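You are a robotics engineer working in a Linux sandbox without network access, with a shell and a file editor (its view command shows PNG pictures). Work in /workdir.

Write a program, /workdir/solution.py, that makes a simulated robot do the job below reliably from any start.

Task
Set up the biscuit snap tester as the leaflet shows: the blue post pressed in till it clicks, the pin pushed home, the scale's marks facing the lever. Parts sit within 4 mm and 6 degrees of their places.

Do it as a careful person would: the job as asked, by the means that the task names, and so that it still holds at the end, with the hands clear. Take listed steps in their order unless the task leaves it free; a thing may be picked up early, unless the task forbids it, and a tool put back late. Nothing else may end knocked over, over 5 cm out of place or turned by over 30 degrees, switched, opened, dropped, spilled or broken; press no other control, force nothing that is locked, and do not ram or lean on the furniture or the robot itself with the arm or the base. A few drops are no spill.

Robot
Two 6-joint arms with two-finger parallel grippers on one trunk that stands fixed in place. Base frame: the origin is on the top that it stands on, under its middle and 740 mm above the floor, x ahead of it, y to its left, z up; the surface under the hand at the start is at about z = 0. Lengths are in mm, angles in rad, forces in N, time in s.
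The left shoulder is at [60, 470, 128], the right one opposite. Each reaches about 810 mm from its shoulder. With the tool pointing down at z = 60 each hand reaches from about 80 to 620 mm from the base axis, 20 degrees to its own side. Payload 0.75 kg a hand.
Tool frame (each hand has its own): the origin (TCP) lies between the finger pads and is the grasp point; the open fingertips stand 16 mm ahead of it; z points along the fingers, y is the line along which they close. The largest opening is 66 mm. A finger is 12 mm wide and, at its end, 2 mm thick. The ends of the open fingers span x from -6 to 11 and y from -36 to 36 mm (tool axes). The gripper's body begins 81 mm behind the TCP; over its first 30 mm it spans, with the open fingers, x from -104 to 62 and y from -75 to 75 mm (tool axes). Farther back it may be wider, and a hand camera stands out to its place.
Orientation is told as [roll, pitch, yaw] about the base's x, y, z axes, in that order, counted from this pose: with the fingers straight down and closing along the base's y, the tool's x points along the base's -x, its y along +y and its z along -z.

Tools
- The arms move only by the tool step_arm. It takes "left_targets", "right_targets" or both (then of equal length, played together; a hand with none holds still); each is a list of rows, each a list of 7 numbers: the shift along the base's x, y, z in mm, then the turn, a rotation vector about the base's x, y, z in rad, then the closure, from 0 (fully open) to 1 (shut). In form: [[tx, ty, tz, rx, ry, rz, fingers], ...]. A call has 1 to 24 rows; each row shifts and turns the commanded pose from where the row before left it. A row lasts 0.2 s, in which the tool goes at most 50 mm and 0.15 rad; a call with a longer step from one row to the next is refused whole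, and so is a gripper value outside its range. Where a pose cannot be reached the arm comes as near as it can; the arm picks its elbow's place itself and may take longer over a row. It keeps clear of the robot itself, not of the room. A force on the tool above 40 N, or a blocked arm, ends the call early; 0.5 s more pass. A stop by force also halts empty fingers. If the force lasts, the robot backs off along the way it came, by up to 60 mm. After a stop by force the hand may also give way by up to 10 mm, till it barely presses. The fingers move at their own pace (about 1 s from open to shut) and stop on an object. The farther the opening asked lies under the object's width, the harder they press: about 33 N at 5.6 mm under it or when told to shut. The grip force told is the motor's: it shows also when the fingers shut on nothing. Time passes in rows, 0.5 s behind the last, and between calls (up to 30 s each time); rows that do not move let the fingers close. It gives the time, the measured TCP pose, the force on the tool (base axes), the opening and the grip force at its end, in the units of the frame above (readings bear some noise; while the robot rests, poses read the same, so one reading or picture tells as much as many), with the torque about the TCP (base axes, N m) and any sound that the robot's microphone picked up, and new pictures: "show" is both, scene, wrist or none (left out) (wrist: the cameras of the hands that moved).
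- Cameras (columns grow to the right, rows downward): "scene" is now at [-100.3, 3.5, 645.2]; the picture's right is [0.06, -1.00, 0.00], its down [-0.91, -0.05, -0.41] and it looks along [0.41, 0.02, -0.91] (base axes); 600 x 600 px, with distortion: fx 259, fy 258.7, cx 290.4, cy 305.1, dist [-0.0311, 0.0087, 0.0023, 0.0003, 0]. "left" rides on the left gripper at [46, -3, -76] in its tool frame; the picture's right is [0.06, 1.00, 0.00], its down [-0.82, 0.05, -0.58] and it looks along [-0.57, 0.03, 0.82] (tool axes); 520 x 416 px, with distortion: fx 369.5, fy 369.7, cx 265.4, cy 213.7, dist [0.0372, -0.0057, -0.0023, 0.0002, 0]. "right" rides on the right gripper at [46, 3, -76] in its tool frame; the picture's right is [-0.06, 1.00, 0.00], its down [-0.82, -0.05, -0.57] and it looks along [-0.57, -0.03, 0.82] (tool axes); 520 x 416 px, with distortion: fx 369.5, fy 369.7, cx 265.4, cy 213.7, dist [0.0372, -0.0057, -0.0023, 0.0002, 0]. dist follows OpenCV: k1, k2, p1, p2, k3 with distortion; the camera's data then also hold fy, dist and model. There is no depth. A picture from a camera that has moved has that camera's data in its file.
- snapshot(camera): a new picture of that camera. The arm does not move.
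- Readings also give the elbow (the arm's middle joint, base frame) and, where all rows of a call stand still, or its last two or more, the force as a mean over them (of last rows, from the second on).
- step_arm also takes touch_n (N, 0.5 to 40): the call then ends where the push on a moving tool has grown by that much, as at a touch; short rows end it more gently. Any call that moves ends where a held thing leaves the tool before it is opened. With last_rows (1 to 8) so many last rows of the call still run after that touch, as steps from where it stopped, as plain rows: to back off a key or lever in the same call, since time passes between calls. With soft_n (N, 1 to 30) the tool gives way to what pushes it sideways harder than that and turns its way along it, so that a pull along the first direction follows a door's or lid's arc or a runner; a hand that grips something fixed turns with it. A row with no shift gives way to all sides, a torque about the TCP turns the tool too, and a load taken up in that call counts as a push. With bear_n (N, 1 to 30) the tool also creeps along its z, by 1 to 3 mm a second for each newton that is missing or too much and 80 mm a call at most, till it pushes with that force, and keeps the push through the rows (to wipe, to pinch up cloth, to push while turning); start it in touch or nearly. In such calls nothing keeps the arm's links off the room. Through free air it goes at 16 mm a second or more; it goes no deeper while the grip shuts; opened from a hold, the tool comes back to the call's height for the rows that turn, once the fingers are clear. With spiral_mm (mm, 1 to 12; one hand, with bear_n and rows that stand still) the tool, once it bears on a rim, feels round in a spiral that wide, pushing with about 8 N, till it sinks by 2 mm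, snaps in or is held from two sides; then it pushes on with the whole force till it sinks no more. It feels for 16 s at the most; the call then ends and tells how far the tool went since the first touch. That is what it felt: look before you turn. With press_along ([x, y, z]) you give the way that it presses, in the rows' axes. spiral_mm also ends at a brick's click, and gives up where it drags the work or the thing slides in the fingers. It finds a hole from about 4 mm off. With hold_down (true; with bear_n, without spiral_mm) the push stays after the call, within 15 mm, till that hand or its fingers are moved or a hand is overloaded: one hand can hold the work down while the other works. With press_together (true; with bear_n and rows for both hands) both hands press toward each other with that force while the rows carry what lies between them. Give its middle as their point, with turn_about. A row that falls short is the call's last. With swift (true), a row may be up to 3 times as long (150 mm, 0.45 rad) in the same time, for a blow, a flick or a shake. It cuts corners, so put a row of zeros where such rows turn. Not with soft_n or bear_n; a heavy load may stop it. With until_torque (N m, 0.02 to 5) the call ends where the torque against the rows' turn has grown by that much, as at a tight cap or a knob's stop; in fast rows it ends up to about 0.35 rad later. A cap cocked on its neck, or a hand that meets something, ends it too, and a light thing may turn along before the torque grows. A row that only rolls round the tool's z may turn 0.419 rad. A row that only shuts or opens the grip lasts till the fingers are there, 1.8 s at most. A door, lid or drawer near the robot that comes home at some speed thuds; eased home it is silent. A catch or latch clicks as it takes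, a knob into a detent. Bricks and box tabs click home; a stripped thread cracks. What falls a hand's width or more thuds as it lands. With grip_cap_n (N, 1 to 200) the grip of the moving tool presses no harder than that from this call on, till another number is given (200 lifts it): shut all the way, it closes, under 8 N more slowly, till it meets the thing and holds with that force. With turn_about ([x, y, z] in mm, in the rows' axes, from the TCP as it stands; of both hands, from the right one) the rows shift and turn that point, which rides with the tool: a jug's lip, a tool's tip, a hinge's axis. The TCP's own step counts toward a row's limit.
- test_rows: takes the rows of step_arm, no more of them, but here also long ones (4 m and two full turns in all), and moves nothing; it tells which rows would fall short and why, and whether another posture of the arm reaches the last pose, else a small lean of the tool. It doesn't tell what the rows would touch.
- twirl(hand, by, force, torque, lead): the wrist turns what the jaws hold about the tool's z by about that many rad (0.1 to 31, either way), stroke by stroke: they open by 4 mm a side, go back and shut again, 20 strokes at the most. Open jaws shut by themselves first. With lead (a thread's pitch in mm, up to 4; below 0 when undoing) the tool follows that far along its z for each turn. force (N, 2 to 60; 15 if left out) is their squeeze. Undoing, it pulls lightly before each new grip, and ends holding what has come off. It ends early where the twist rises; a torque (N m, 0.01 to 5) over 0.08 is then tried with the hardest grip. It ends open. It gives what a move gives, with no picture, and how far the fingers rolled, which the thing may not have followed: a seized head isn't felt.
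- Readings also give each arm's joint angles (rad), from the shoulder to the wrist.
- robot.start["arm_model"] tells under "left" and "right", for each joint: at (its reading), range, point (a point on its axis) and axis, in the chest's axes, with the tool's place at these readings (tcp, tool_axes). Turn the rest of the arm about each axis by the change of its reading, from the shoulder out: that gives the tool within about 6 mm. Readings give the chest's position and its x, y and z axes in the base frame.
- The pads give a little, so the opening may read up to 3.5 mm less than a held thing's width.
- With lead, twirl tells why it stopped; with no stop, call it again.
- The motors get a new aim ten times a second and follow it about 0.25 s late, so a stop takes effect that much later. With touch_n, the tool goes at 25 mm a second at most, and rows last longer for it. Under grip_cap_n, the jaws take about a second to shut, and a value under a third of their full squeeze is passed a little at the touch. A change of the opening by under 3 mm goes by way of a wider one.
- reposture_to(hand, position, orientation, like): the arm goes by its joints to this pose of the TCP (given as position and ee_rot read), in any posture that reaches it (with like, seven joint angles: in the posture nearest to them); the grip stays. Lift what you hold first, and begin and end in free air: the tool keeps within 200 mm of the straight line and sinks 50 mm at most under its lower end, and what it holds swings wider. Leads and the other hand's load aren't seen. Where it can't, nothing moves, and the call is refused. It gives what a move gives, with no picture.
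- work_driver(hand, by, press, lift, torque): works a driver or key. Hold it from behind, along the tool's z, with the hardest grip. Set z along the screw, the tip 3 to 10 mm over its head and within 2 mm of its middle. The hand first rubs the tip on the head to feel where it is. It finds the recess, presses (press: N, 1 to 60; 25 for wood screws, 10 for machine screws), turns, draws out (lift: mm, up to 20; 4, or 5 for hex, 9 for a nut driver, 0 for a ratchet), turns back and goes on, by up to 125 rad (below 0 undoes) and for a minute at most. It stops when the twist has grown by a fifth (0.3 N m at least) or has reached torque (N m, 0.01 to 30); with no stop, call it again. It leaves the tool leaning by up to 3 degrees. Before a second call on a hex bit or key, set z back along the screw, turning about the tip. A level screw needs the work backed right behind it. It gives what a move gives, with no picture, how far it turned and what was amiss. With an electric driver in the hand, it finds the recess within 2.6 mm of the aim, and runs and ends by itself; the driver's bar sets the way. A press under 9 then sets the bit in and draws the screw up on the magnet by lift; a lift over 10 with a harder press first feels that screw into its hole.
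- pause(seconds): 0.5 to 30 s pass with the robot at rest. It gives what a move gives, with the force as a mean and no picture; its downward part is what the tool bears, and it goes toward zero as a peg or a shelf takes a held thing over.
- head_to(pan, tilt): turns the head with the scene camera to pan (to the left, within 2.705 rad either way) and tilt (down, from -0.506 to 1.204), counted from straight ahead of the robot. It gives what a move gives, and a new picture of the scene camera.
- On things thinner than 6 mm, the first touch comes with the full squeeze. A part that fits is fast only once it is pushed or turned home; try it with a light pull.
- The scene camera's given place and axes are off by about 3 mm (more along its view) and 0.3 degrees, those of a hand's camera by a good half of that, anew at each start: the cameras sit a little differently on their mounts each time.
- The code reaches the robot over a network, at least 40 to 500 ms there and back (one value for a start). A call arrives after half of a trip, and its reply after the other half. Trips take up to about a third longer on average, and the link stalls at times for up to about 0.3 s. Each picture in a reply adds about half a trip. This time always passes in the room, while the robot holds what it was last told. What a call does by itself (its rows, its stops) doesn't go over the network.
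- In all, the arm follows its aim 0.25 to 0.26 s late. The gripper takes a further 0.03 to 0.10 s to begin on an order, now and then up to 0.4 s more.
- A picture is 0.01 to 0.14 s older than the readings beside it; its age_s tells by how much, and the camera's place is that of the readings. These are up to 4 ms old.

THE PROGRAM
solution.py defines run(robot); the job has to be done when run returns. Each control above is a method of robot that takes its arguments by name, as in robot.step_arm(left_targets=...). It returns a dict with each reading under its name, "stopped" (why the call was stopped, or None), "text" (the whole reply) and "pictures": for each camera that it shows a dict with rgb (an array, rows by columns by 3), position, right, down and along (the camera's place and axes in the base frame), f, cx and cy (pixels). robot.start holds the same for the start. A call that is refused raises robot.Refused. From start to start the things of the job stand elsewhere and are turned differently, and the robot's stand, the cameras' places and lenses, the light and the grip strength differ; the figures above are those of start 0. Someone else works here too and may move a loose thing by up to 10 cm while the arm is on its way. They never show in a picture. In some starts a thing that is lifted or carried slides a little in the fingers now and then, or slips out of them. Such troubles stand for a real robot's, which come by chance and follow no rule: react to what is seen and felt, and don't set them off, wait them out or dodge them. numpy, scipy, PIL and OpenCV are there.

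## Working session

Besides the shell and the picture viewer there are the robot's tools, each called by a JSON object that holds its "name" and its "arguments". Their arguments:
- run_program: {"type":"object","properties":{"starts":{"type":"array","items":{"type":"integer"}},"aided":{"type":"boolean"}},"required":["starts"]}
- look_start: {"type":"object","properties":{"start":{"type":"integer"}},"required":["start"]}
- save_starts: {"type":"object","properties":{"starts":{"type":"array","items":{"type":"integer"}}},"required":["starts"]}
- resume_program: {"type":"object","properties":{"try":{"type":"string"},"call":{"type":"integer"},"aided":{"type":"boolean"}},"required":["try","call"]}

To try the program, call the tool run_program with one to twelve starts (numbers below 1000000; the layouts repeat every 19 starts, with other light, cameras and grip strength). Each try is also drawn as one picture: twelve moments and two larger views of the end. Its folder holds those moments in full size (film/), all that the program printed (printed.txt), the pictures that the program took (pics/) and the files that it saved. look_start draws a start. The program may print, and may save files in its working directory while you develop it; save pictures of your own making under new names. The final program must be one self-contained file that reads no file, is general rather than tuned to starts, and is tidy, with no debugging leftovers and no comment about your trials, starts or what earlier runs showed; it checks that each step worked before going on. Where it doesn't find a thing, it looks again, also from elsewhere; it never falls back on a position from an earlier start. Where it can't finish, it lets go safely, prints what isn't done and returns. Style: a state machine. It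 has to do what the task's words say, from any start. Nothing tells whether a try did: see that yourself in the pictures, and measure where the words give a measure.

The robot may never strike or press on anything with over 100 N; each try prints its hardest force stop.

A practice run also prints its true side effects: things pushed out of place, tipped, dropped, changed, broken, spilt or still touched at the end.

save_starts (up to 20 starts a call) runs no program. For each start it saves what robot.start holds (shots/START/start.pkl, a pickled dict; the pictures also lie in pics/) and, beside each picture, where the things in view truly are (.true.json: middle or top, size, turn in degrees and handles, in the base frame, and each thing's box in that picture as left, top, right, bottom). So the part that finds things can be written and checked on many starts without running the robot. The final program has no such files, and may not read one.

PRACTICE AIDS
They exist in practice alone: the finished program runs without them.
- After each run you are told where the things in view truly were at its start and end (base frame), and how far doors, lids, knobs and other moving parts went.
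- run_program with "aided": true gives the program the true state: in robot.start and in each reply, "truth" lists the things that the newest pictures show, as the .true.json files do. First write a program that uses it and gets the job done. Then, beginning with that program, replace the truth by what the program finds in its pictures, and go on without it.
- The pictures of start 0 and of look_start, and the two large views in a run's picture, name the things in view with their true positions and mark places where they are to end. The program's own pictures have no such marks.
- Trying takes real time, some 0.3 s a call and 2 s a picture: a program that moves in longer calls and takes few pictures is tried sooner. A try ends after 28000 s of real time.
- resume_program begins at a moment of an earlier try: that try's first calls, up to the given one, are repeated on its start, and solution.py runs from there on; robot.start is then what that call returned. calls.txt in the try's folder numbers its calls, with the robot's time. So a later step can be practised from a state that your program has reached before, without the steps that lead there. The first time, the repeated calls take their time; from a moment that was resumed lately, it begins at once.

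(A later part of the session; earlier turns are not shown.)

View /workdir/pics/sc0.png

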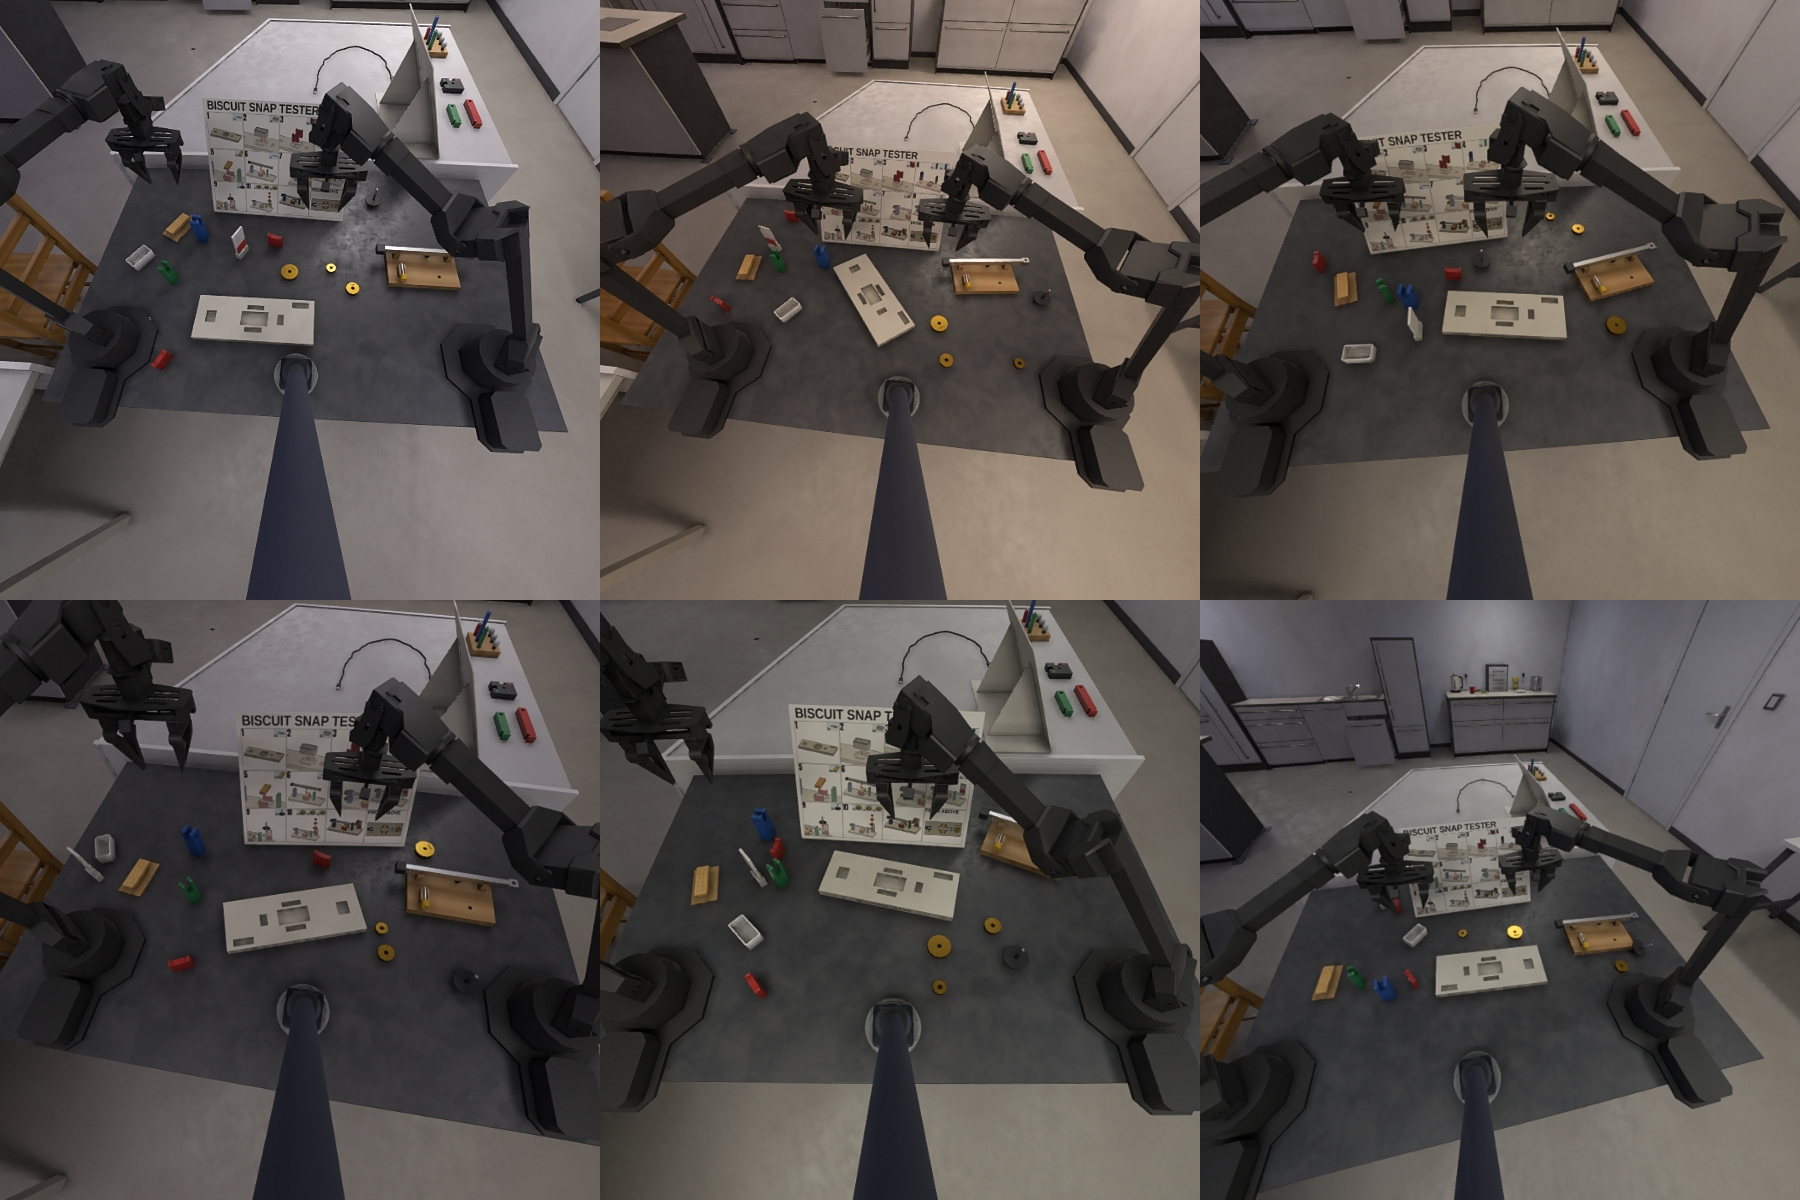

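View /workdir/pics/sc6.png

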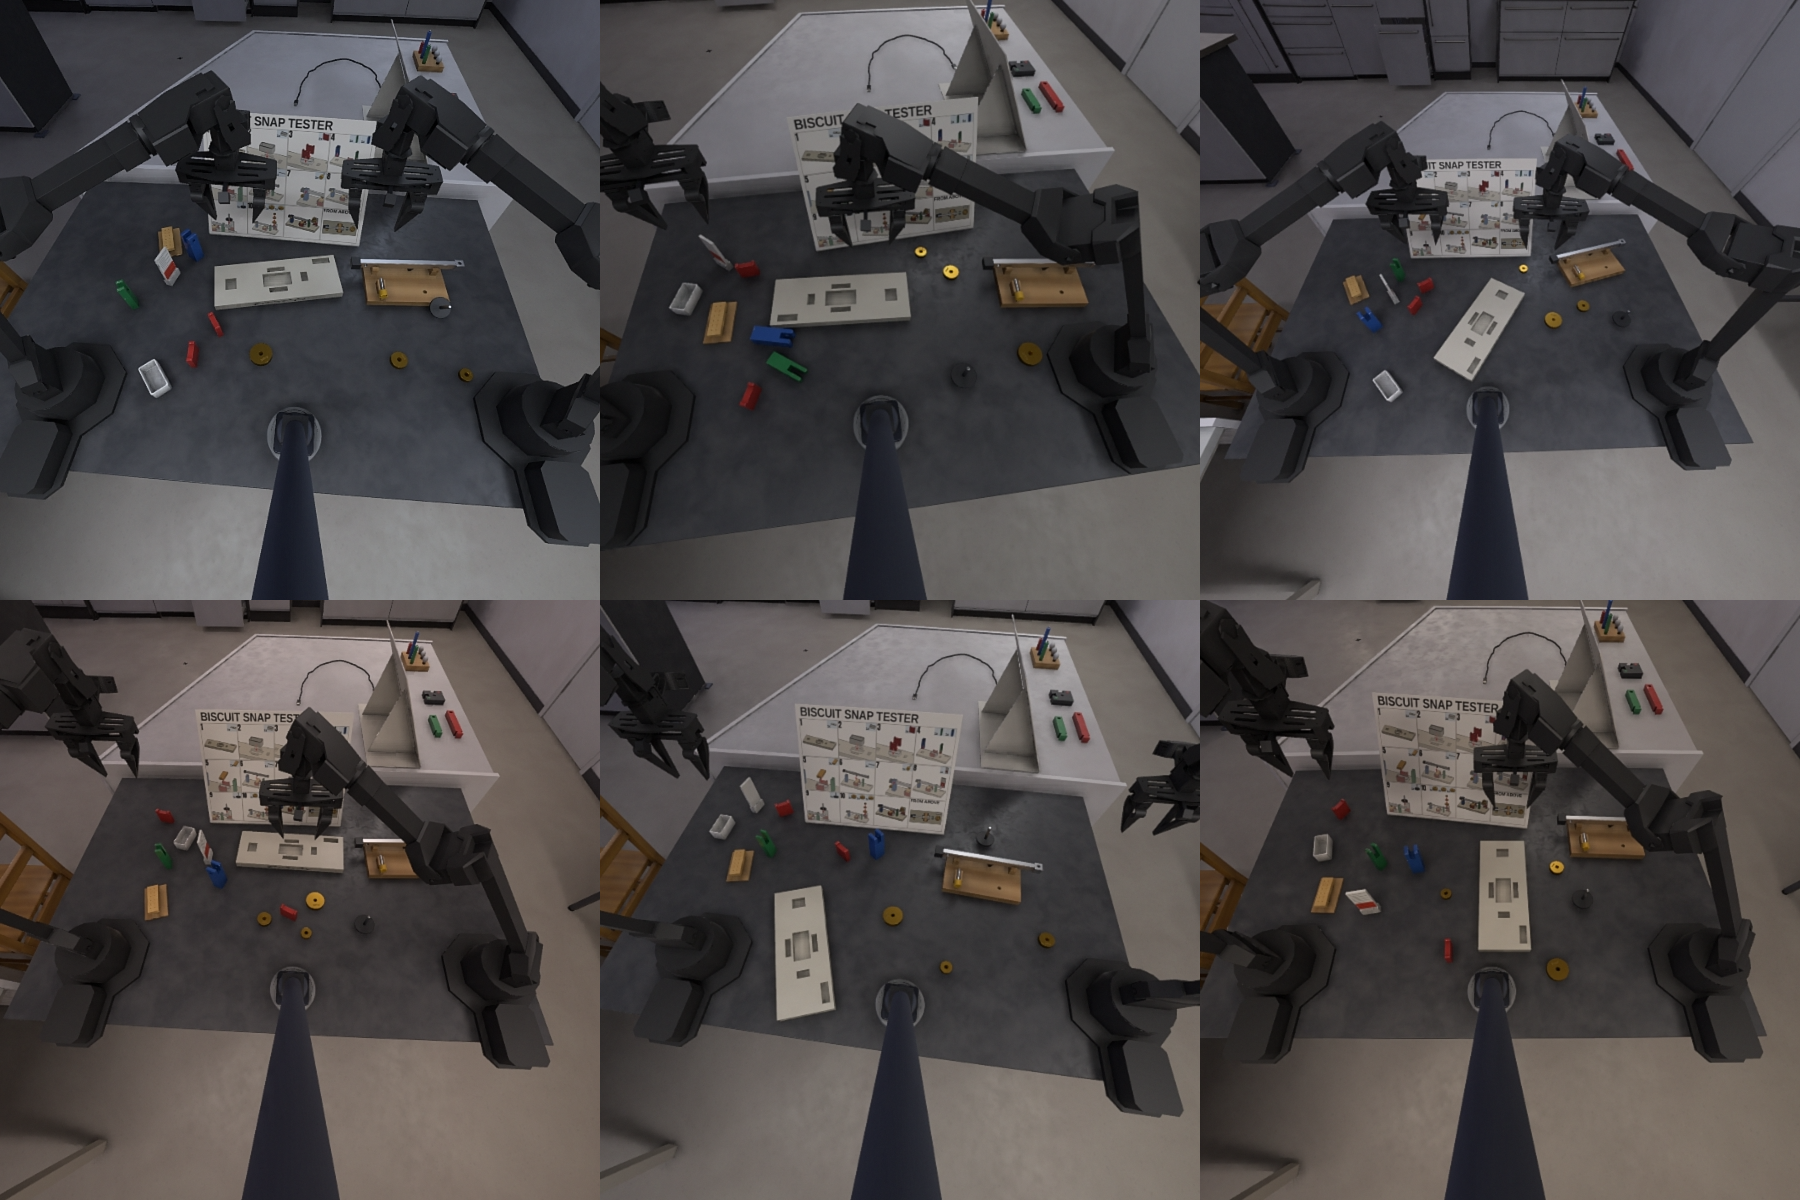

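```bash
cd /workdir; cat > dev/a.py <<'E'
import pickle, json, numpy as np
ab={'tester base':'B','guide post':'G','biscuit support':'S','crumb cup':'C','scale plate':'Sc','finger biscuit':'Bi','lever arm':'L','pivot pin':'pin','weight carrier':'Ca','large weight':'W1','medium weight':'W2','small weight':'W3','pivot post':'P','leaflet':'Lf','lever holder':'H','biscuit rest':'R'}
sizes={}
for i in range(19):
    s=pickle.load(open(f'shots/{i}/start.pkl','rb'))
    o=[]
    for th in json.load(open(f'shots/{i}/pics/000_scene.true.json'))['things']:
        sizes.setdefault(th['name'],set()).add(tuple(th['size']+th['foot_top_z']))
        if th['name'] in('biscuit rest','lever holder','pivot pin'):continue
        o.append('%s(%d,%d,%d)'%(ab.get(th['name'],th['name']),th['centre'][0],th['centre'][1],th['yaw']))
    print(i,'f%d'%s['pictures']['scene']['f'],'%d'%s['pictures']['left']['f'],' '.join(o))
print(sizes)
E
python3 dev/a.py
```

```text
0 f259 369 B(142,114,-90) G(254,361,-101) S(394,80,74) S(20,326,-27) C(319,475,-33) Sc(357,176,-26) Bi(448,392,-118) L(362,-353,-91) Ca(585,-231,-54) W1(294,31,49) W2(250,-148,94) W3(314,-88,36) P(409,307,-92) Lf(603,78,-93)
1 f242 369 B(294,111,-144) G(373,427,-85) S(212,560,-114) S(609,464,-92) C(216,351,144) Sc(461,482,-108) Bi(366,543,-85) L(441,-241,-83) Ca(341,-416,-168) W1(221,-99,-57) W2(114,-120,-8) W3(126,-317,-62) P(404,287,0) Lf(604,112,-90)
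2 f273 369 B(225,-64,-97) G(297,243,-63) S(356,68,83) S(425,457,5) C(141,298,89) Sc(193,159,-179) Bi(341,374,-77) L(369,-376,-77) Ca(403,-13,-30) W1(176,-349,82) W2(514,-325,16) W3(575,-246,171) P(275,181,-10) Lf(574,119,-85)
3 f309 369 B(205,48,109) G(219,288,-127) S(369,2,70) S(57,263,-65) C(325,561,-153) Sc(250,557,62) Bi(260,445,-99) L(354,-315,-92) Ca(111,-326,136) W1(452,-261,29) W2(152,-163,134) W3(209,-153,-6) P(360,323,-17) Lf(523,12,-82)
4 f323 369 B(323,7,-103) G(329,262,-127) S(415,285,172) S(77,269,-139) C(197,318,-134) Sc(341,321,-139) Bi(327,451,-77) L(465,-352,-115) Ca(139,-253,-10) W1(166,-98,-151) W2(215,-218,-132) W3(80,-93,60) P(478,326,81) Lf(550,21,-95)
5 f243 369 B(256,-76,86) G(285,291,-73) S(262,146,31) S(560,203,16) C(419,139,-44) Sc(592,264,19) Bi(309,390,-93) L(347,-451,-94) Ca(232,-555,-141) W1(375,-183,-87) W2(194,-465,175) W3(403,-13,118) P(236,209,12) Lf(602,-68,-90)
6 f310 369 B(362,66,-79) G(275,409,-62) S(148,228,7) S(223,194,-145) C(92,298,-139) Sc(357,334,-14) Bi(476,376,-70) L(416,-254,-87) Ca(305,-332,141) W1(165,84,-50) W2(174,-219,34) W3(150,-361,12) P(435,292,-34) Lf(605,60,-92)
7 f317 369 B(287,62,87) G(139,182,-124) S(392,282,-85) S(82,247,161) C(331,421,-15) Sc(429,350,-130) Bi(266,339,-91) L(309,-415,-96) Ca(76,-177,-19) W1(106,-329,-160) W2(332,-207,144) W3(403,-144,35) P(210,213,51) Lf(552,-83,-86)
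8 f246 369 B(234,11,148) G(418,279,-104) S(370,188,121) S(297,213,151) C(63,254,-137) Sc(339,290,34) Bi(376,422,-61) L(488,-350,-74) Ca(241,-402,-5) W1(245,-199,79) W2(292,-299,-12) W3(443,-129,-4) P(239,326,40) Lf(600,50,-90)
9 f263 369 B(403,21,-92) G(344,378,-75) S(194,18,64) S(519,430,78) C(437,347,166) Sc(373,265,2) Bi(220,384,-73) L(424,-304,-87) Ca(174,-178,-9) W1(239,-52,-78) W2(180,81,-83) W3(145,-29,-75) P(288,216,70) Lf(611,77,-90)
10 f285 369 B(104,242,-161) G(369,408,-103) S(526,414,-58) S(383,201,51) C(438,581,-4) Sc(539,510,164) Bi(315,482,-78) L(390,-189,-95) Ca(488,-195,-130) W1(212,40,-167) W2(195,-335,-88) W3(98,-97,-159) P(402,108,-131)
11 f287 369 B(250,-30,180) G(337,297,-121) S(91,97,3) S(525,444,149) C(391,467,12) Sc(203,300,-80) Bi(248,424,-91) L(456,-324,-92) Ca(227,-228,-8) W1(51,-148,110) W2(325,-175,150) W3(247,116,-126) P(328,196,11) Lf(587,90,-98)
12 f294 369 B(178,-11,93) G(375,320,-112) S(348,261,119) S(206,249,-8) C(99,304,-173) Sc(400,500,123) Bi(351,386,-89) L(306,-353,-80) Ca(196,-385,51) W1(319,2,145) W2(292,-127,-101) W3(353,-121,-136) P(215,331,45) Lf(570,-42,-87)
13 f293 369 B(314,-30,-88) G(290,183,-67) S(439,248,-13) S(383,228,-55) C(21,293,6) Sc(439,-16,-156) Bi(395,347,-96) L(288,-358,-73) Ca(199,-460,113) W1(152,-89,-47) W2(547,-224,125) W3(167,-162,92) P(220,246,111) Lf(605,76,-93)
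14 f251 369 B(363,45,110) G(203,175,-71) S(287,298,132) S(385,253,-65) C(220,369,-83) Sc(74,307,-169) Bi(448,384,-96) L(382,-339,-88) Ca(230,-249,-22) W1(194,-21,-53) W2(467,-290,68) W3(106,41,146) P(457,250,28) Lf(594,23,-88)
15 f255 369 B(285,-48,-91) G(323,221,-125) S(224,172,-124) S(208,388,76) C(431,212,58) Sc(485,363,-148) Bi(307,357,-100) L(446,-383,-99) Ca(200,-466,-44) W1(129,-91,82) W2(404,-24,-86) W3(169,-194,-143) P(199,453,9) Lf(597,-15,-91)
16 f271 369 B(264,38,-93) G(224,252,-63) S(417,107,60) S(226,355,-150) C(42,286,110) Sc(362,219,106) Bi(436,330,-72) L(423,-346,-107) Ca(326,-443,9) W1(415,-95,171) W2(79,-202,4) W3(233,-155,98) P(414,4,50) Lf(596,34,-87)
17 f271 369 B(220,136,-98) G(373,383,-61) S(206,485,146) S(374,160,-141) C(577,453,63) Sc(41,318,-62) Bi(404,462,-65) L(356,-179,-89) Ca(203,-389,28) W1(398,20,-70) W2(163,-303,-5) W3(204,-127,-48) P(251,385,167) Lf(592,158,-89)
18 f251 369 B(277,16,-85) G(389,331,-114) S(482,272,43) S(120,71,-74) C(161,235,124) Sc(434,59,-73) Bi(365,405,-92) L(418,-357,-87) Ca(308,-204,106) W1(405,-124,61) W2(213,-232,-70) W3(423,-5,-12) P(480,370,-161) Lf(589,-91,-96)
{'tester base': {(310.0, 120.0, 20.0, 0.0, 20.0)}, 'guide post': {(16.0, 28.0, 85.0, 0.0, 16.0), (16.0, 28.0, 85.0, 0.0, 85.0)}, 'biscuit support': {(44.0, 12.0, 45.0, 0.0, 45.0)}, 'crumb cup': {(70.0, 38.0, 28.0, 0.0, 28.0)}, 'scale plate': {(44.0, 16.0, 100.0, 0.0, 100.0)}, 'finger biscuit': {(29.0, 82.0, 11.0, 13.0, 24.0)}, 'lever arm': {(279.0, 26.0, 30.0, 22.0, 52.0)}, 'pivot pin': {(18.0, 54.0, 18.0, 25.0, 43.0)}, 'weight carrier': {(52.0, 52.0, 60.0, -16.0, 72.0), (52.0, 52.0, 60.0, -12.0, 68.0), (52.0, 52.0, 60.0, -16.0, 71.0), (52.0, 52.0, 60.0, -11.0, 67.0), (52.0, 52.0, 60.0, 0.0, 60.0), (52.0, 52.0, 60.0, -16.0, 73.0)}, 'large weight': {(50.0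, 50.0, 12.0, 0.0, 12.0)}, 'medium weight': {(37.0, 37.0, 12.0, 0.0, 12.0)}, 'small weight': {(28.0, 28.0, 11.0, 0.0, 11.0)}, 'pivot post': {(26.0, 32.0, 87.0, 0.0, 87.0), (26.0, 32.0, 87.0, 0.0, 26.0)}, 'biscuit rest': {(60.0, 100.0, 13.0, 0.0, 13.0)}, 'leaflet': {(420.0, 193.0, 265.0, 0.0, 265.0)}, 'lever holder': {(200.0, 120.0, 40.0, 0.0, 40.0)}}
```

```bash
cd /workdir; cat > dev/a.py <<'E'
import pickle, json, numpy as np
for i in range(19):
    seen=set()
    for c in('scene','left','right'):
      for th in json.load(open(f'shots/{i}/pics/000_{c}.true.json'))['things']:
        ex={k:v for k,v in th.items() if k not in('name','centre','size','yaw','tilt','box','foot_top_z')}
        if (th['tilt'] or ex) and th['name'] not in seen: print(i,th); seen.add(th['name'])
E
python3 dev/a.py
cat > solution.py <<'E'
import numpy as np
from scipy.spatial.transform import Rotation as Rot
R0=np.diag([-1.,1,-1])
def pose(r,h):
    return np.array(r[h+'_position']), Rot.from_euler('xyz',r[h+'_ee_rot']).as_matrix()@R0
def run(robot):
    r=robot.start
    T={t['name']:t for t in r['truth']}
    print(T.get('leaflet'))
    cmd={h:pose(r,h) for h in('left','right')}
    def go(h,p,R,show='none'):
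        p0,Ra=cmd[h]; d=np.array(p)-p0; w=Rot.from_matrix(R@Ra.T).as_rotvec()
        n=int(max(np.linalg.norm(d)/40,np.linalg.norm(w)/0.14))+1
        rows=[list(d/n)+list(w/n)+[0]]*n+[[0]*7]*2
        while rows:
            r=robot.step_arm(**{h+'_targets':rows[:24]},show=show if len(rows)<=24 else 'none'); rows=rows[24:]
        cmd[h]=(np.array(p,float),R); print(np.round(p),r['text']); return r
    h='right'
    p,R=cmd[h]; pic=r['pictures'][h]
    Rc=R.T@np.array([pic['right'],pic['down'],pic['along']]).T; pc=R.T@(pic['position']-p)
    go('left',[300,480,250],R0)
    go(h,[280,-100,260],R0,'scene')
    L=T['leaflet']; c=np.array(L['centre']); a=np.radians(L['yaw'])
    ex=np.array([np.cos(a),np.sin(a),0]); ey=np.array([-np.sin(a),np.cos(a),0])
    Rt=Rot.from_rotvec([0,0,a+np.pi/2]).as_matrix()@Rot.from_rotvec([0,-np.radians(32),0]).as_matrix()@R0
    al=Rt@Rc[:,2]
    for z,dy in((215,-10),(140,-40),(65,-65)):
        for x in(150,50,-50,-150):
            tgt=c+ex*x+ey*dy; tgt[2]=z+10
            cam=tgt-al*165
            go(h,cam-Rt@pc,Rt,'wrist')
E
```

```text
5 {'name': 'weight carrier', 'centre': [232.0, -555.0, 28.0], 'size': [52.0, 52.0, 60.0], 'yaw': -141.0, 'tilt': 27, 'foot_top_z': [-11.0, 67.0], 'box': [432, 340, 453, 357]}
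6 {'name': 'weight carrier', 'centre': [305.0, -332.0, 28.0], 'size': [52.0, 52.0, 60.0], 'yaw': 141.0, 'tilt': 28, 'foot_top_z': [-16.0, 72.0], 'box': [429, 297, 451, 318]}
7 {'name': 'guide post', 'centre': [139.0, 182.0, 8.0], 'size': [16.0, 28.0, 85.0], 'yaw': -124.0, 'tilt': 90, 'foot_top_z': [0.0, 16.0], 'box': [166, 351, 208, 383]}
7 {'name': 'pivot post', 'centre': [210.0, 213.0, 13.0], 'size': [26.0, 32.0, 87.0], 'yaw': 51.0, 'tilt': 90, 'foot_top_z': [0.0, 26.0], 'box': [150, 326, 196, 348]}
12 {'name': 'weight carrier', 'centre': [196.0, -385.0, 28.0], 'size': [52.0, 52.0, 60.0], 'yaw': 51.0, 'tilt': 30, 'foot_top_z': [-16.0, 73.0], 'box': [443, 276, 468, 298]}
13 {'name': 'weight carrier', 'centre': [199.0, -460.0, 28.0], 'size': [52.0, 52.0, 60.0], 'yaw': 113.0, 'tilt': 28, 'foot_top_z': [-12.0, 68.0], 'box': [441, 278, 465, 299]}
16 {'name': 'weight carrier', 'centre': [326.0, -443.0, 28.0], 'size': [52.0, 52.0, 60.0], 'yaw': 9.0, 'tilt': 28, 'foot_top_z': [-16.0, 71.0], 'box': [420, 287, 442, 304]}
```

{"name": "run_program", "arguments": {"starts": [11], "aided": true}}

```text
start 11: the program ran to its end; ended at 23 s after 14 calls; force stops 0; side effects: none; picture: runs/003_start11/film.png
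truly, at the start (base frame, mm): tester base middle [250.0, -30.0, 10.0], turned 180.0 degrees; guide post middle [337.0, 297.0, 43.0], turned -121.0 degrees; biscuit support middle [91.0, 97.0, 23.0], turned 3.0 degrees; biscuit support middle [525.0, 444.0, 23.0], turned 149.0 degrees; crumb cup middle [391.0, 467.0, 14.0], turned 12.0 degrees; scale plate middle [203.0, 300.0, 50.0], turned -80.0 degrees; finger biscuit middle [248.0, 424.0, 19.0], turned -91.0 degrees; lever arm middle [456.0, -324.0, 37.0], turned -92.0 degrees; pivot pin middle [393.0, -253.0, 34.0], turned -92.0 degrees; weight carrier middle [227.0, -228.0, 30.0], turned -8.0 degrees; large weight middle [51.0, -148.0, 6.0], turned 110.0 degrees; medium weight middle [325.0, -175.0, 6.0], turned 150.0 degrees; small weight middle [247.0, 116.0, 5.0], turned -126.0 degrees; pivot post middle [328.0, 196.0, 44.0], turned 11.0 degrees; leaflet middle [587.0, 90.0, 133.0], turned -98.0 degrees; biscuit rest middle [248.0, 424.0, 7.0], turned -91.0 degrees
truly, at the end (base frame, mm): tester base middle [250.0, -30.0, 10.0], turned 180.0 degrees; guide post middle [337.0, 297.0, 43.0], turned -121.0 degrees; biscuit support middle [91.0, 97.0, 23.0], turned 3.0 degrees; biscuit support middle [525.0, 444.0, 23.0], turned 149.0 degrees; crumb cup middle [391.0, 467.0, 14.0], turned 12.0 degrees; scale plate middle [203.0, 300.0, 50.0], turned -80.0 degrees; finger biscuit middle [248.0, 424.0, 19.0], turned -91.0 degrees; lever arm middle [456.0, -324.0, 37.0], turned -92.0 degrees; pivot pin middle [393.0, -253.0, 34.0], turned -92.0 degrees; weight carrier middle [227.0, -228.0, 30.0], turned -8.0 degrees; large weight middle [51.0, -148.0, 6.0], turned 110.0 degrees; medium weight middle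 [325.0, -175.0, 6.0], turned 150.0 degrees; small weight middle [247.0, 116.0, 5.0], turned -126.0 degrees; pivot post middle [328.0, 196.0, 44.0], turned 11.0 degrees; leaflet middle [587.0, 90.0, 133.0], turned -98.0 degrees; biscuit rest middle [248.0, 424.0, 7.0], turned -91.0 degrees
, 1.22]
left_wrist_torque: [0.06, 0.07, 0.0]
left_width: 65.7
left_gripper_force: 0.0
left_joint angles: [-0.04, -0.382, 0.0, 1.888, 0.005, 1.651, -0.038]
left_elbow: [4.5, 468.2, 430.6]
right_position: [369.6, -243.6, 105.8]
right_ee_rot: [0.012, -0.485, -0.113]
right_wrist_force: [-6.1, -7.6, -1.0]
right_mean force: [-5.04, -6.13, -1.36]
right_wrist_torque: [0.24, -0.06, 0.09]
right_width: 66.0
right_gripper_force: 0.1
right_joint angles: [0.824, -0.007, 0.0, 2.086, -0.527, 0.824, 1.25]
right_elbow: [100.5, -429.5, 427.8]
right joints allow a turn about the tool's z of: [1.745, -4.189]
chest position: [-0.1, 0.1, 128.0]
chest axes: [[1.0, 0.0, 0.0], [0.0, 1.0, 0.0], [0.0, 0.0, 1.0]]
head pan, tilt: [0.0, 1.119]
[458. 161.  99.] clock: 21.6
left_position: [299.3, 478.6, 248.7]
left_ee_rot: [-0.005, 0.014, 0.002]
left_wrist_force: [4.3, 0.4, 0.2]
left_mean force: [3.98, -0.22, 0.76]
left_wrist_torque: [0.02, 0.08, -0.02]
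left_width: 65.7
left_gripper_force: 0.0
left_joint angles: [-0.04, -0.384, 0.0, 1.888, 0.005, 1.651, -0.038]
left_elbow: [4.5, 468.2, 430.6]
right_position: [383.6, -145.0, 104.1]
right_ee_rot: [0.005, -0.489, -0.108]
right_wrist_force: [-5.6, -9.9, -1.2]
right_mean force: [-5.34, -8.33, -1.59]
right_wrist_torque: [0.13, -0.1, 0.17]
right_width: 66.0
right_gripper_force: 0.1
right_joint angles: [0.967, 0.251, 0.0, 1.744, -0.524, 0.963, 1.337]
right_elbow: [135.9, -363.4, 402.4]
right joints allow a turn about the tool's z of: [1.571, -4.363]
chest position: [-0.1, 0.1, 128.0]
chest axes: [[1.0, 0.0, 0.0], [0.0, 1.0, 0.0], [0.0, 0.0, 1.0]]
head pan, tilt: [0.0, 1.119]
[472. 260.  99.] clock: 23.2
left_position: [299.2, 478.6, 248.8]
left_ee_rot: [-0.005, 0.012, 0.002]
left_wrist_force: [4.2, -0.6, 1.2]
left_mean force: [3.39, -0.24, 0.82]
left_wrist_torque: [0.04, 0.08, 0.0]
left_width: 65.7
left_gripper_force: 0.0
left_joint angles: [-0.04, -0.384, 0.0, 1.888, 0.005, 1.651, -0.038]
left_elbow: [4.5, 468.2, 430.6]
right_position: [397.1, -45.5, 102.3]
right_ee_rot: [0.005, -0.489, -0.114]
right_wrist_force: [-6.6, -12.4, -2.1]
right_mean force: [-6.15, -11.39, -1.9]
right_wrist_torque: [0.2, -0.13, 0.11]
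right_width: 66.0
right_gripper_force: 0.0
right_joint angles: [1.059, 0.548, 0.0, 1.272, -0.489, 1.161, 1.332]
right_elbow: [162.2, -289.2, 352.7]
right joints allow a turn about the tool's z of: [1.745, -4.363]
chest position: [-0.1, 0.1, 128.0]
chest axes: [[1.0, 0.0, 0.0], [0.0, 1.0, 0.0], [0.0, 0.0, 1.0]]
head pan, tilt: [0.0, 1.119]
```

```bash
cd /workdir; ls runs/003_start11 runs/003_start11/pics runs/003_start11/film; grep -E '^\[|right_position' runs/003_start11/printed.txt | cut -c1-60 | paste - - ; cat runs/003_start11/calls.txt | cut -c1-200 | head -5; cat > dev/mont.py <<'E'
import sys
from PIL import Image, ImageDraw
def mont(files,out,cols=4,scale=1.0,rot=0):
    ims=[Image.open(f).convert('RGB').rotate(rot) for f in files]
    ims=[i.resize((int(i.width*scale),int(i.height*scale)),Image.LANCZOS) for i in ims]
    w=max(i.width for i in ims);h=max(i.height for i in ims)
    M=Image.new('RGB',(w*min(cols,len(ims)),h*((len(ims)+cols-1)//cols)))
    for j,im in enumerate(ims):
        ImageDraw.Draw(im).text((2,2),files[j].split('/')[-1],fill=(255,255,0))
        M.paste(im,((j%cols)*w,(j//cols)*h))
    M.save(out)
if __name__=='__main__':
    mont(sys.argv[5:],sys.argv[1],int(sys.argv[2]),float(sys.argv[3]),int(sys.argv[4]))
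E
python3 dev/mont.py pics/m.png 4 0.9 180 runs/003_start11/pics/*right.png
```

```text
runs/003_start11:
calls.txt
film
film.png
pics
printed.txt
solution.py

runs/003_start11/film:
00_0s.png
01_0s.png
02_4s.png
03_4s.png
04_4s.png
05_11s.png
06_11s.png
07_18s.png
08_18s.png
09_18s.png
10_23s.png
11_23s.png

runs/003_start11/pics:
000_left.json
000_left.png
000_right.json
000_right.png
000_scene.json
000_scene.png
002_scene.json
002_scene.png
003_right.json
003_right.png
004_right.json
004_right.png
005_right.json
005_right.png
006_right.json
006_right.png
007_right.json
007_right.png
009_right.json
009_right.png
010_right.json
010_right.png
011_right.json
011_right.png
012_right.json
012_right.png
014_right.json
014_right.png
015_right.json
015_right.png
016_right.json
016_right.png
[300 480 250] clock: 2.0	right_position: [352.7, -34.2, 214.5]
[ 280 -100  260] clock: 3.6	right_position: [282.8, -98.0, 256.1]
[485. -45. 249.] clock: 5.4	right_position: [453.1, -50.6, 254.1]
[499.  54. 249.] clock: 6.2	right_position: [453.9, -50.1, 253.7]
[513. 153. 249.] clock: 7.1	right_position: [454.2, -49.8, 253.3]
[527. 252. 249.] clock: 7.9	right_position: [453.7, -49.8, 253.1]
[455. -41. 174.] clock: 10.8	right_position: [383.2, -340.8, 178.0]
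[469.  58. 174.] clock: 12.5	right_position: [395.5, -245.6, 179.1]
[483. 157. 174.] clock: 14.1	right_position: [407.3, -148.1, 179.5]
[497. 256. 174.] clock: 15.7	right_position: [423.9, -49.3, 177.6]
[431. -37.  99.] clock: 18.4	right_position: [358.7, -338.4, 102.9]
[445.  62.  99.] clock: 20.0	right_position: [369.6, -243.6, 105.8]
[458. 161.  99.] clock: 21.6	right_position: [383.6, -145.0, 104.1]
[472. 260.  99.] clock: 23.2	right_position: [397.1, -45.5, 102.3]
1 2.0 s step_arm
2 3.6 s step_arm
3 5.4 s step_arm
4 6.2 s step_arm
5 7.1 s step_arm
```

View /workdir/pics/m.png

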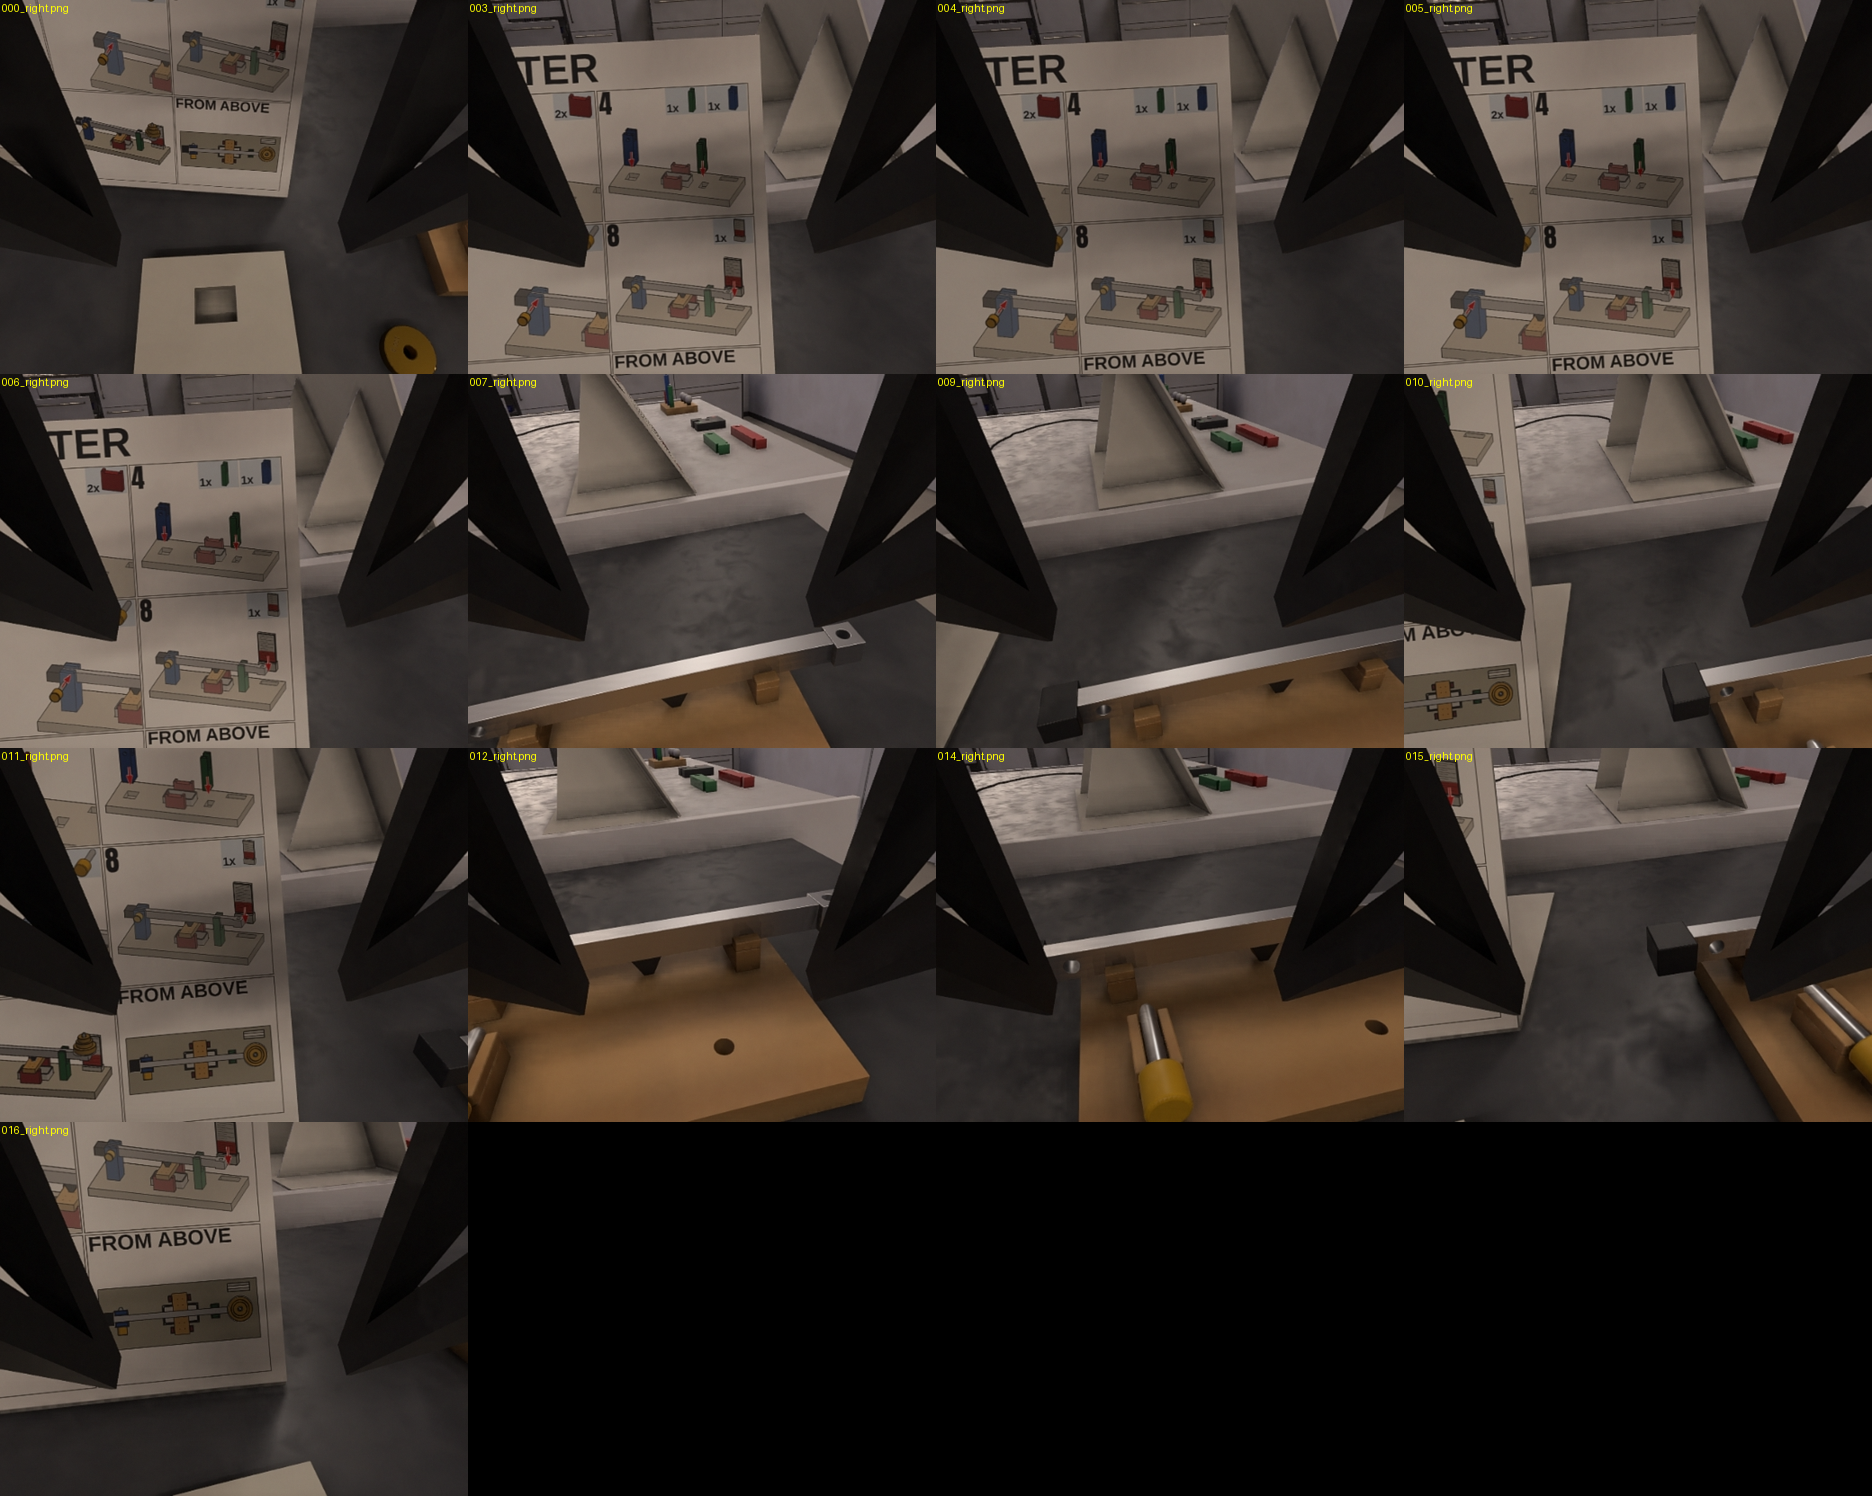

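```bash
cd /workdir; cat > dev/kin.py <<'E'
import numpy as np
from scipy.spatial.transform import Rotation as Rot
DOWN=np.diag([-1.,1,-1])
SIDE={'left':1,'right':-1}
def rx(a): c,s=np.cos(a),np.sin(a); return np.array([[1,0,0],[0,c,-s],[0,s,c]])
def ry(a): c,s=np.cos(a),np.sin(a); return np.array([[c,0,s],[0,1,0],[-s,0,c]])
def rz(a): c,s=np.cos(a),np.sin(a); return np.array([[c,-s,0],[s,c,0],[0,0,1]])
def fk(h,q):
    s=-SIDE[h]; q=[q[0],q[1]]+list(q[-4:])
    R=rz(s*q[0])@ry(q[1]); p=np.array([60,470*SIDE[h],128.])+R@[59.5,0,300]
    R=R@ry(q[2]); p=p+R@[0,0,300]
    R=R@rz(s*q[3])@ry(q[4])@rz(s*q[5])
    return p+R@[0,0,200],R
def ik(h,p,R):
    s=-SIDE[h]; w=np.array(p)-200*R[:,2]-[60,470*SIDE[h],128.]
    hd=np.arctan2(w[1],w[0]); r=np.hypot(w[0],w[1]); d=np.linalg.norm(w); U=np.hypot(59.5,300); b=np.arctan2(59.5,300)
    if d>598: return None
    e=np.arccos((d*d-U*U-9e4)/(600*U)); q1=np.arctan2(r,w[2])-np.arctan2(300*np.sin(e),U+300*np.cos(e))-b; q2=e+b
    M=(rz(hd)@ry(q1+q2)).T@R
    q=np.array([s*hd,q1,q2,s*np.arctan2(M[1,2],M[0,2]),np.arccos(np.clip(M[2,2],-1,1)),s*np.arctan2(M[2,1],-M[2,0])])
    if np.any(q<[-3.05,-1.81,.04,-3.05,-1.83,-3.05]) or np.any(q>[3.05,1.22,3.1,3.05,2.19,3.05]): return None
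    return q
def pose(r,h):
    return np.array(r[h+'_position']), Rot.from_euler('xyz',r[h+'_ee_rot']).as_matrix()@DOWN
class Mover:
    def __init__(s,robot):
        s.robot=robot; s.r=robot.start; s.cmd={h:pose(s.r,h) for h in SIDE}; s.g={h:0 for h in SIDE}; s.cam={}
        for h in SIDE:
            if h in s.r['pictures']:
                p,R=s.cmd[h]; pic=s.r['pictures'][h]
                s.cam[h]=(R.T@(pic['position']-p),R.T@np.array([pic['right'],pic['down'],pic['along']]).T)
        s.log=[]
    def go(s,h,p,R,show='none',g=None,v=40,still=2,**kw):
        if g is not None: s.g[h]=g
        p0,Ra=s.cmd[h]; d=np.array(p)-p0; w=Rot.from_matrix(R@Ra.T).as_rotvec()
        n=int(max(np.linalg.norm(d)/v,np.linalg.norm(w)/0.14))+1
        rows=[list(d/n)+list(w/n)+[s.g[h]]]*n+[[0]*6+[s.g[h]]]*still
        while rows:
            s.r=s.robot.step_arm(**{h+'_targets':rows[:24]},show=show if len(rows)<=24 else 'none',**kw); rows=rows[24:]
        s.cmd[h]=(np.array(p,float),R); s.log.append((h,s.cmd[h],s.r)); return s.r
    def save(s):
        import pickle; pickle.dump(s.log,open('log.pkl','wb'))
E
cat > dev/t1.py <<'E'
def run(robot):
    m=Mover(robot); T={t['name']:t for t in robot.start['truth']}
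    m.go('left',[300,480,250],DOWN); m.go('right',[300,-480,250],DOWN,'scene')
    L=T['leaflet']; c=np.array(L['centre']); a=np.radians(L['yaw'])
    ex=np.array([np.cos(a),np.sin(a),0]); ey=np.array([-np.sin(a),np.cos(a),0])
    Rt=rz(a+np.pi/2)@ry(-np.radians(38))@DOWN
    for h,xs in(('left',(-150,-50,50)),('right',(150,50))):
      pc,Rc=m.cam[h]; al=Rt@Rc[:,2]
      for x in xs:
        for z,dy in((200,-15),(125,-45),(55,-70)):
            tgt=c+ex*x+ey*dy; tgt[2]=z
            for D in range(150,330,10):
                p=tgt-al*D-Rt@pc
                if ik(h,p,Rt) is not None and p[2]>75:
                    r=m.go(h,p,Rt,'wrist'); print(h,x,z,D,np.round(p),r[h+'_position'],np.round(fk(h,r[h+'_joint angles'])[0],1),np.round(ik(h,p,Rt),3),r[h+'_joint angles']); break
        m.go(h,m.cmd[h][0]+[-40,40*SIDE[h],120],Rt)
      m.go(h,[300,480*SIDE[h],250],DOWN)
E
cat dev/kin.py dev/t1.py > solution.py
```

```text
(no output)
```

{"name": "run_program", "arguments": {"starts": [4], "aided": true}}

```text
start 4: the program ran to its end; ended at 52 s after 24 calls; force stops 0; side effects: none; picture: runs/004_start4/film.png
truly, at the start (base frame, mm): tester base middle [323.0, 7.0, 10.0], turned -103.0 degrees; guide post middle [329.0, 262.0, 43.0], turned -127.0 degrees; biscuit support middle [415.0, 285.0, 23.0], turned 172.0 degrees; biscuit support middle [77.0, 269.0, 23.0], turned -139.0 degrees; crumb cup middle [197.0, 318.0, 14.0], turned -134.0 degrees; scale plate middle [341.0, 321.0, 50.0], turned -139.0 degrees; finger biscuit middle [327.0, 451.0, 19.0], turned -77.0 degrees; lever arm middle [465.0, -352.0, 37.0], turned -115.0 degrees; pivot pin middle [434.0, -262.0, 34.0], turned -115.0 degrees; weight carrier middle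 [139.0, -253.0, 30.0], turned -10.0 degrees; large weight middle [166.0, -98.0, 6.0], turned -151.0 degrees; medium weight middle [215.0, -218.0, 6.0], turned -132.0 degrees; small weight middle [80.0, -93.0, 5.0], turned 60.0 degrees; pivot post middle [478.0, 326.0, 44.0], turned 81.0 degrees; leaflet middle [550.0, 21.0, 133.0], turned -95.0 degrees; biscuit rest middle [327.0, 451.0, 7.0], turned -77.0 degrees
truly, at the end (base frame, mm): tester base middle [323.0, 7.0, 10.0], turned -103.0 degrees; guide post middle [329.0, 262.0, 43.0], turned -127.0 degrees; biscuit support middle [415.0, 285.0, 23.0], turned 172.0 degrees; biscuit support middle [77.0, 269.0, 23.0], turned -139.0 degrees; crumb cup middle [197.0, 318.0, 14.0], turned -134.0 degrees; scale plate middle [341.0, 321.0, 50.0], turned -139.0 degrees; finger biscuit middle [327.0, 451.0, 19.0], turned -77.0 degrees; lever arm middle [465.0, -352.0, 37.0], turned -115.0 degrees; pivot pin middle [434.0, -262.0, 34.0], turned -115.0 degrees; weight carrier middle [139.0, -253.0, 30.0], turned -10.0 degrees; large weight middle [166.0, -98.0, 6.0], turned -151.0 degrees; medium weight middle [215.0, -218.0, 6.0], turned -132.0 degrees; small weight middle [80.0, -93.0, 5.0], turned 60.0 degrees; pivot post middle [478.0, 326.0, 44.0], turned 81.0 degrees; biscuit rest middle [327.0, 451.0, 7.0], turned -77.0 degrees; lever holder middle [435.0, -334.0, 20.0], turned -115.0 degrees
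84.3, 178.5, 208.8] [484.4 178.9 208.1] [ 0.748  0.207  1.496 -0.485  0.946  0.849] [0.749, 0.197, 0.0, 1.52, -0.487, 0.944, 0.85]
left -150 125 150 [459. 178. 137.] [456.9, 178.8, 136.7] [456.7 178.9 136.1] [ 0.795  0.197  1.769 -0.631  0.745  1.086] [0.799, 0.195, 0.0, 1.777, -0.641, 0.747, 1.094]
left -150 55 180 [405. 182.  76.] [402.3, 184.0, 71.5] [402.4 183.5  70.9] [ 0.895  0.187  2.019 -0.861  0.627  1.446] [0.901, 0.194, 0.0, 2.028, -0.873, 0.632, 1.457]
left -50 200 150 [480.  76. 212.] [475.8, 74.9, 207.9] [475.7  74.9 207.8] [ 0.912  0.454  1.121 -0.522  1.135  0.944] [0.92, 0.449, 0.0, 1.145, -0.531, 1.126, 0.953]
left -50 125 150 [450.  78. 137.] [447.3, 79.7, 120.1] [447.5  79.9 119.1] [ 0.959  0.421  1.429 -0.628  0.93   1.163] [0.963, 0.447, 0.0, 1.442, -0.637, 0.93, 1.171]
left -50 55 180 [396.  82.  76.] [393.2, 84.4, 61.7] [393.6  84.5  61.5] [ 1.055  0.402  1.682 -0.777  0.809  1.45 ] [1.061, 0.428, 0.0, 1.689, -0.789, 0.813, 1.461]
left 50 200 200 [423. -21. 227.] [421.2, -21.0, 222.5] [421.  -20.9 222.8] [ 1.107  0.747  0.564 -0.556  1.461  0.976] [1.112, 0.735, 0.0, 0.602, -0.565, 1.447, 0.986]
left 50 125 150 [441. -21. 137.] [437.7, -21.8, 137.0] [437.5 -21.5 135.9] [ 1.077  0.738  0.882 -0.589  1.185  1.122] [1.084, 0.733, 0.0, 0.897, -0.595, 1.182, 1.127]
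left 50 55 180 [388. -18.  76.] [384.3, -13.5, 53.8] [384.6 -13.6  53.8] [ 1.165  0.672  1.21  -0.687  1.025  1.375] [1.169, 0.705, 0.0, 1.223, -0.696, 1.026, 1.382]
right 150 200 150 [ 462. -119.  212.] [460.0, -122.9, 215.2] [ 459.9 -122.9  215. ] [ 0.913  0.347  1.292 -0.596  1.176  1.143] [0.908, 0.326, 0.0, 1.311, -0.585, 1.169, 1.129]
right 150 125 150 [ 432. -116.  137.] [431.4, -118.1, 141.1] [ 431.5 -118.4  140.7] [ 0.97   0.345  1.551 -0.689  1.003  1.367] [0.967, 0.33, 0.0, 1.56, -0.684, 0.998, 1.353]
right 150 55 180 [ 379. -111.   76.] [378.0, -112.3, 85.3] [ 378.1 -112.9   84.7] [ 1.083  0.361  1.75  -0.798  0.914  1.638] [1.082, 0.333, 0.0, 1.763, -0.798, 0.911, 1.627]
right 50 200 150 [471. -19. 212.] [467.5, -18.9, 216.1] [467.  -18.6 216.5] [ 1.012  0.772  0.57  -0.584  1.478  1.058] [1.018, 0.745, 0.0, 0.606, -0.583, 1.459, 1.054]
right 50 125 150 [441. -17. 137.] [440.0, -18.8, 119.3] [439.8 -18.7 118.6] [ 1.063  0.669  1.008 -0.639  1.231  1.297] [1.061, 0.686, 0.0, 1.033, -0.635, 1.216, 1.292]
right 50 55 180 [388. -11.  76.] [386.3, -16.5, 61.3] [386.3 -16.6  61.4] [ 1.159  0.649  1.253 -0.708  1.113  1.529] [1.157, 0.66, 0.0, 1.281, -0.712, 1.1, 1.525]
```

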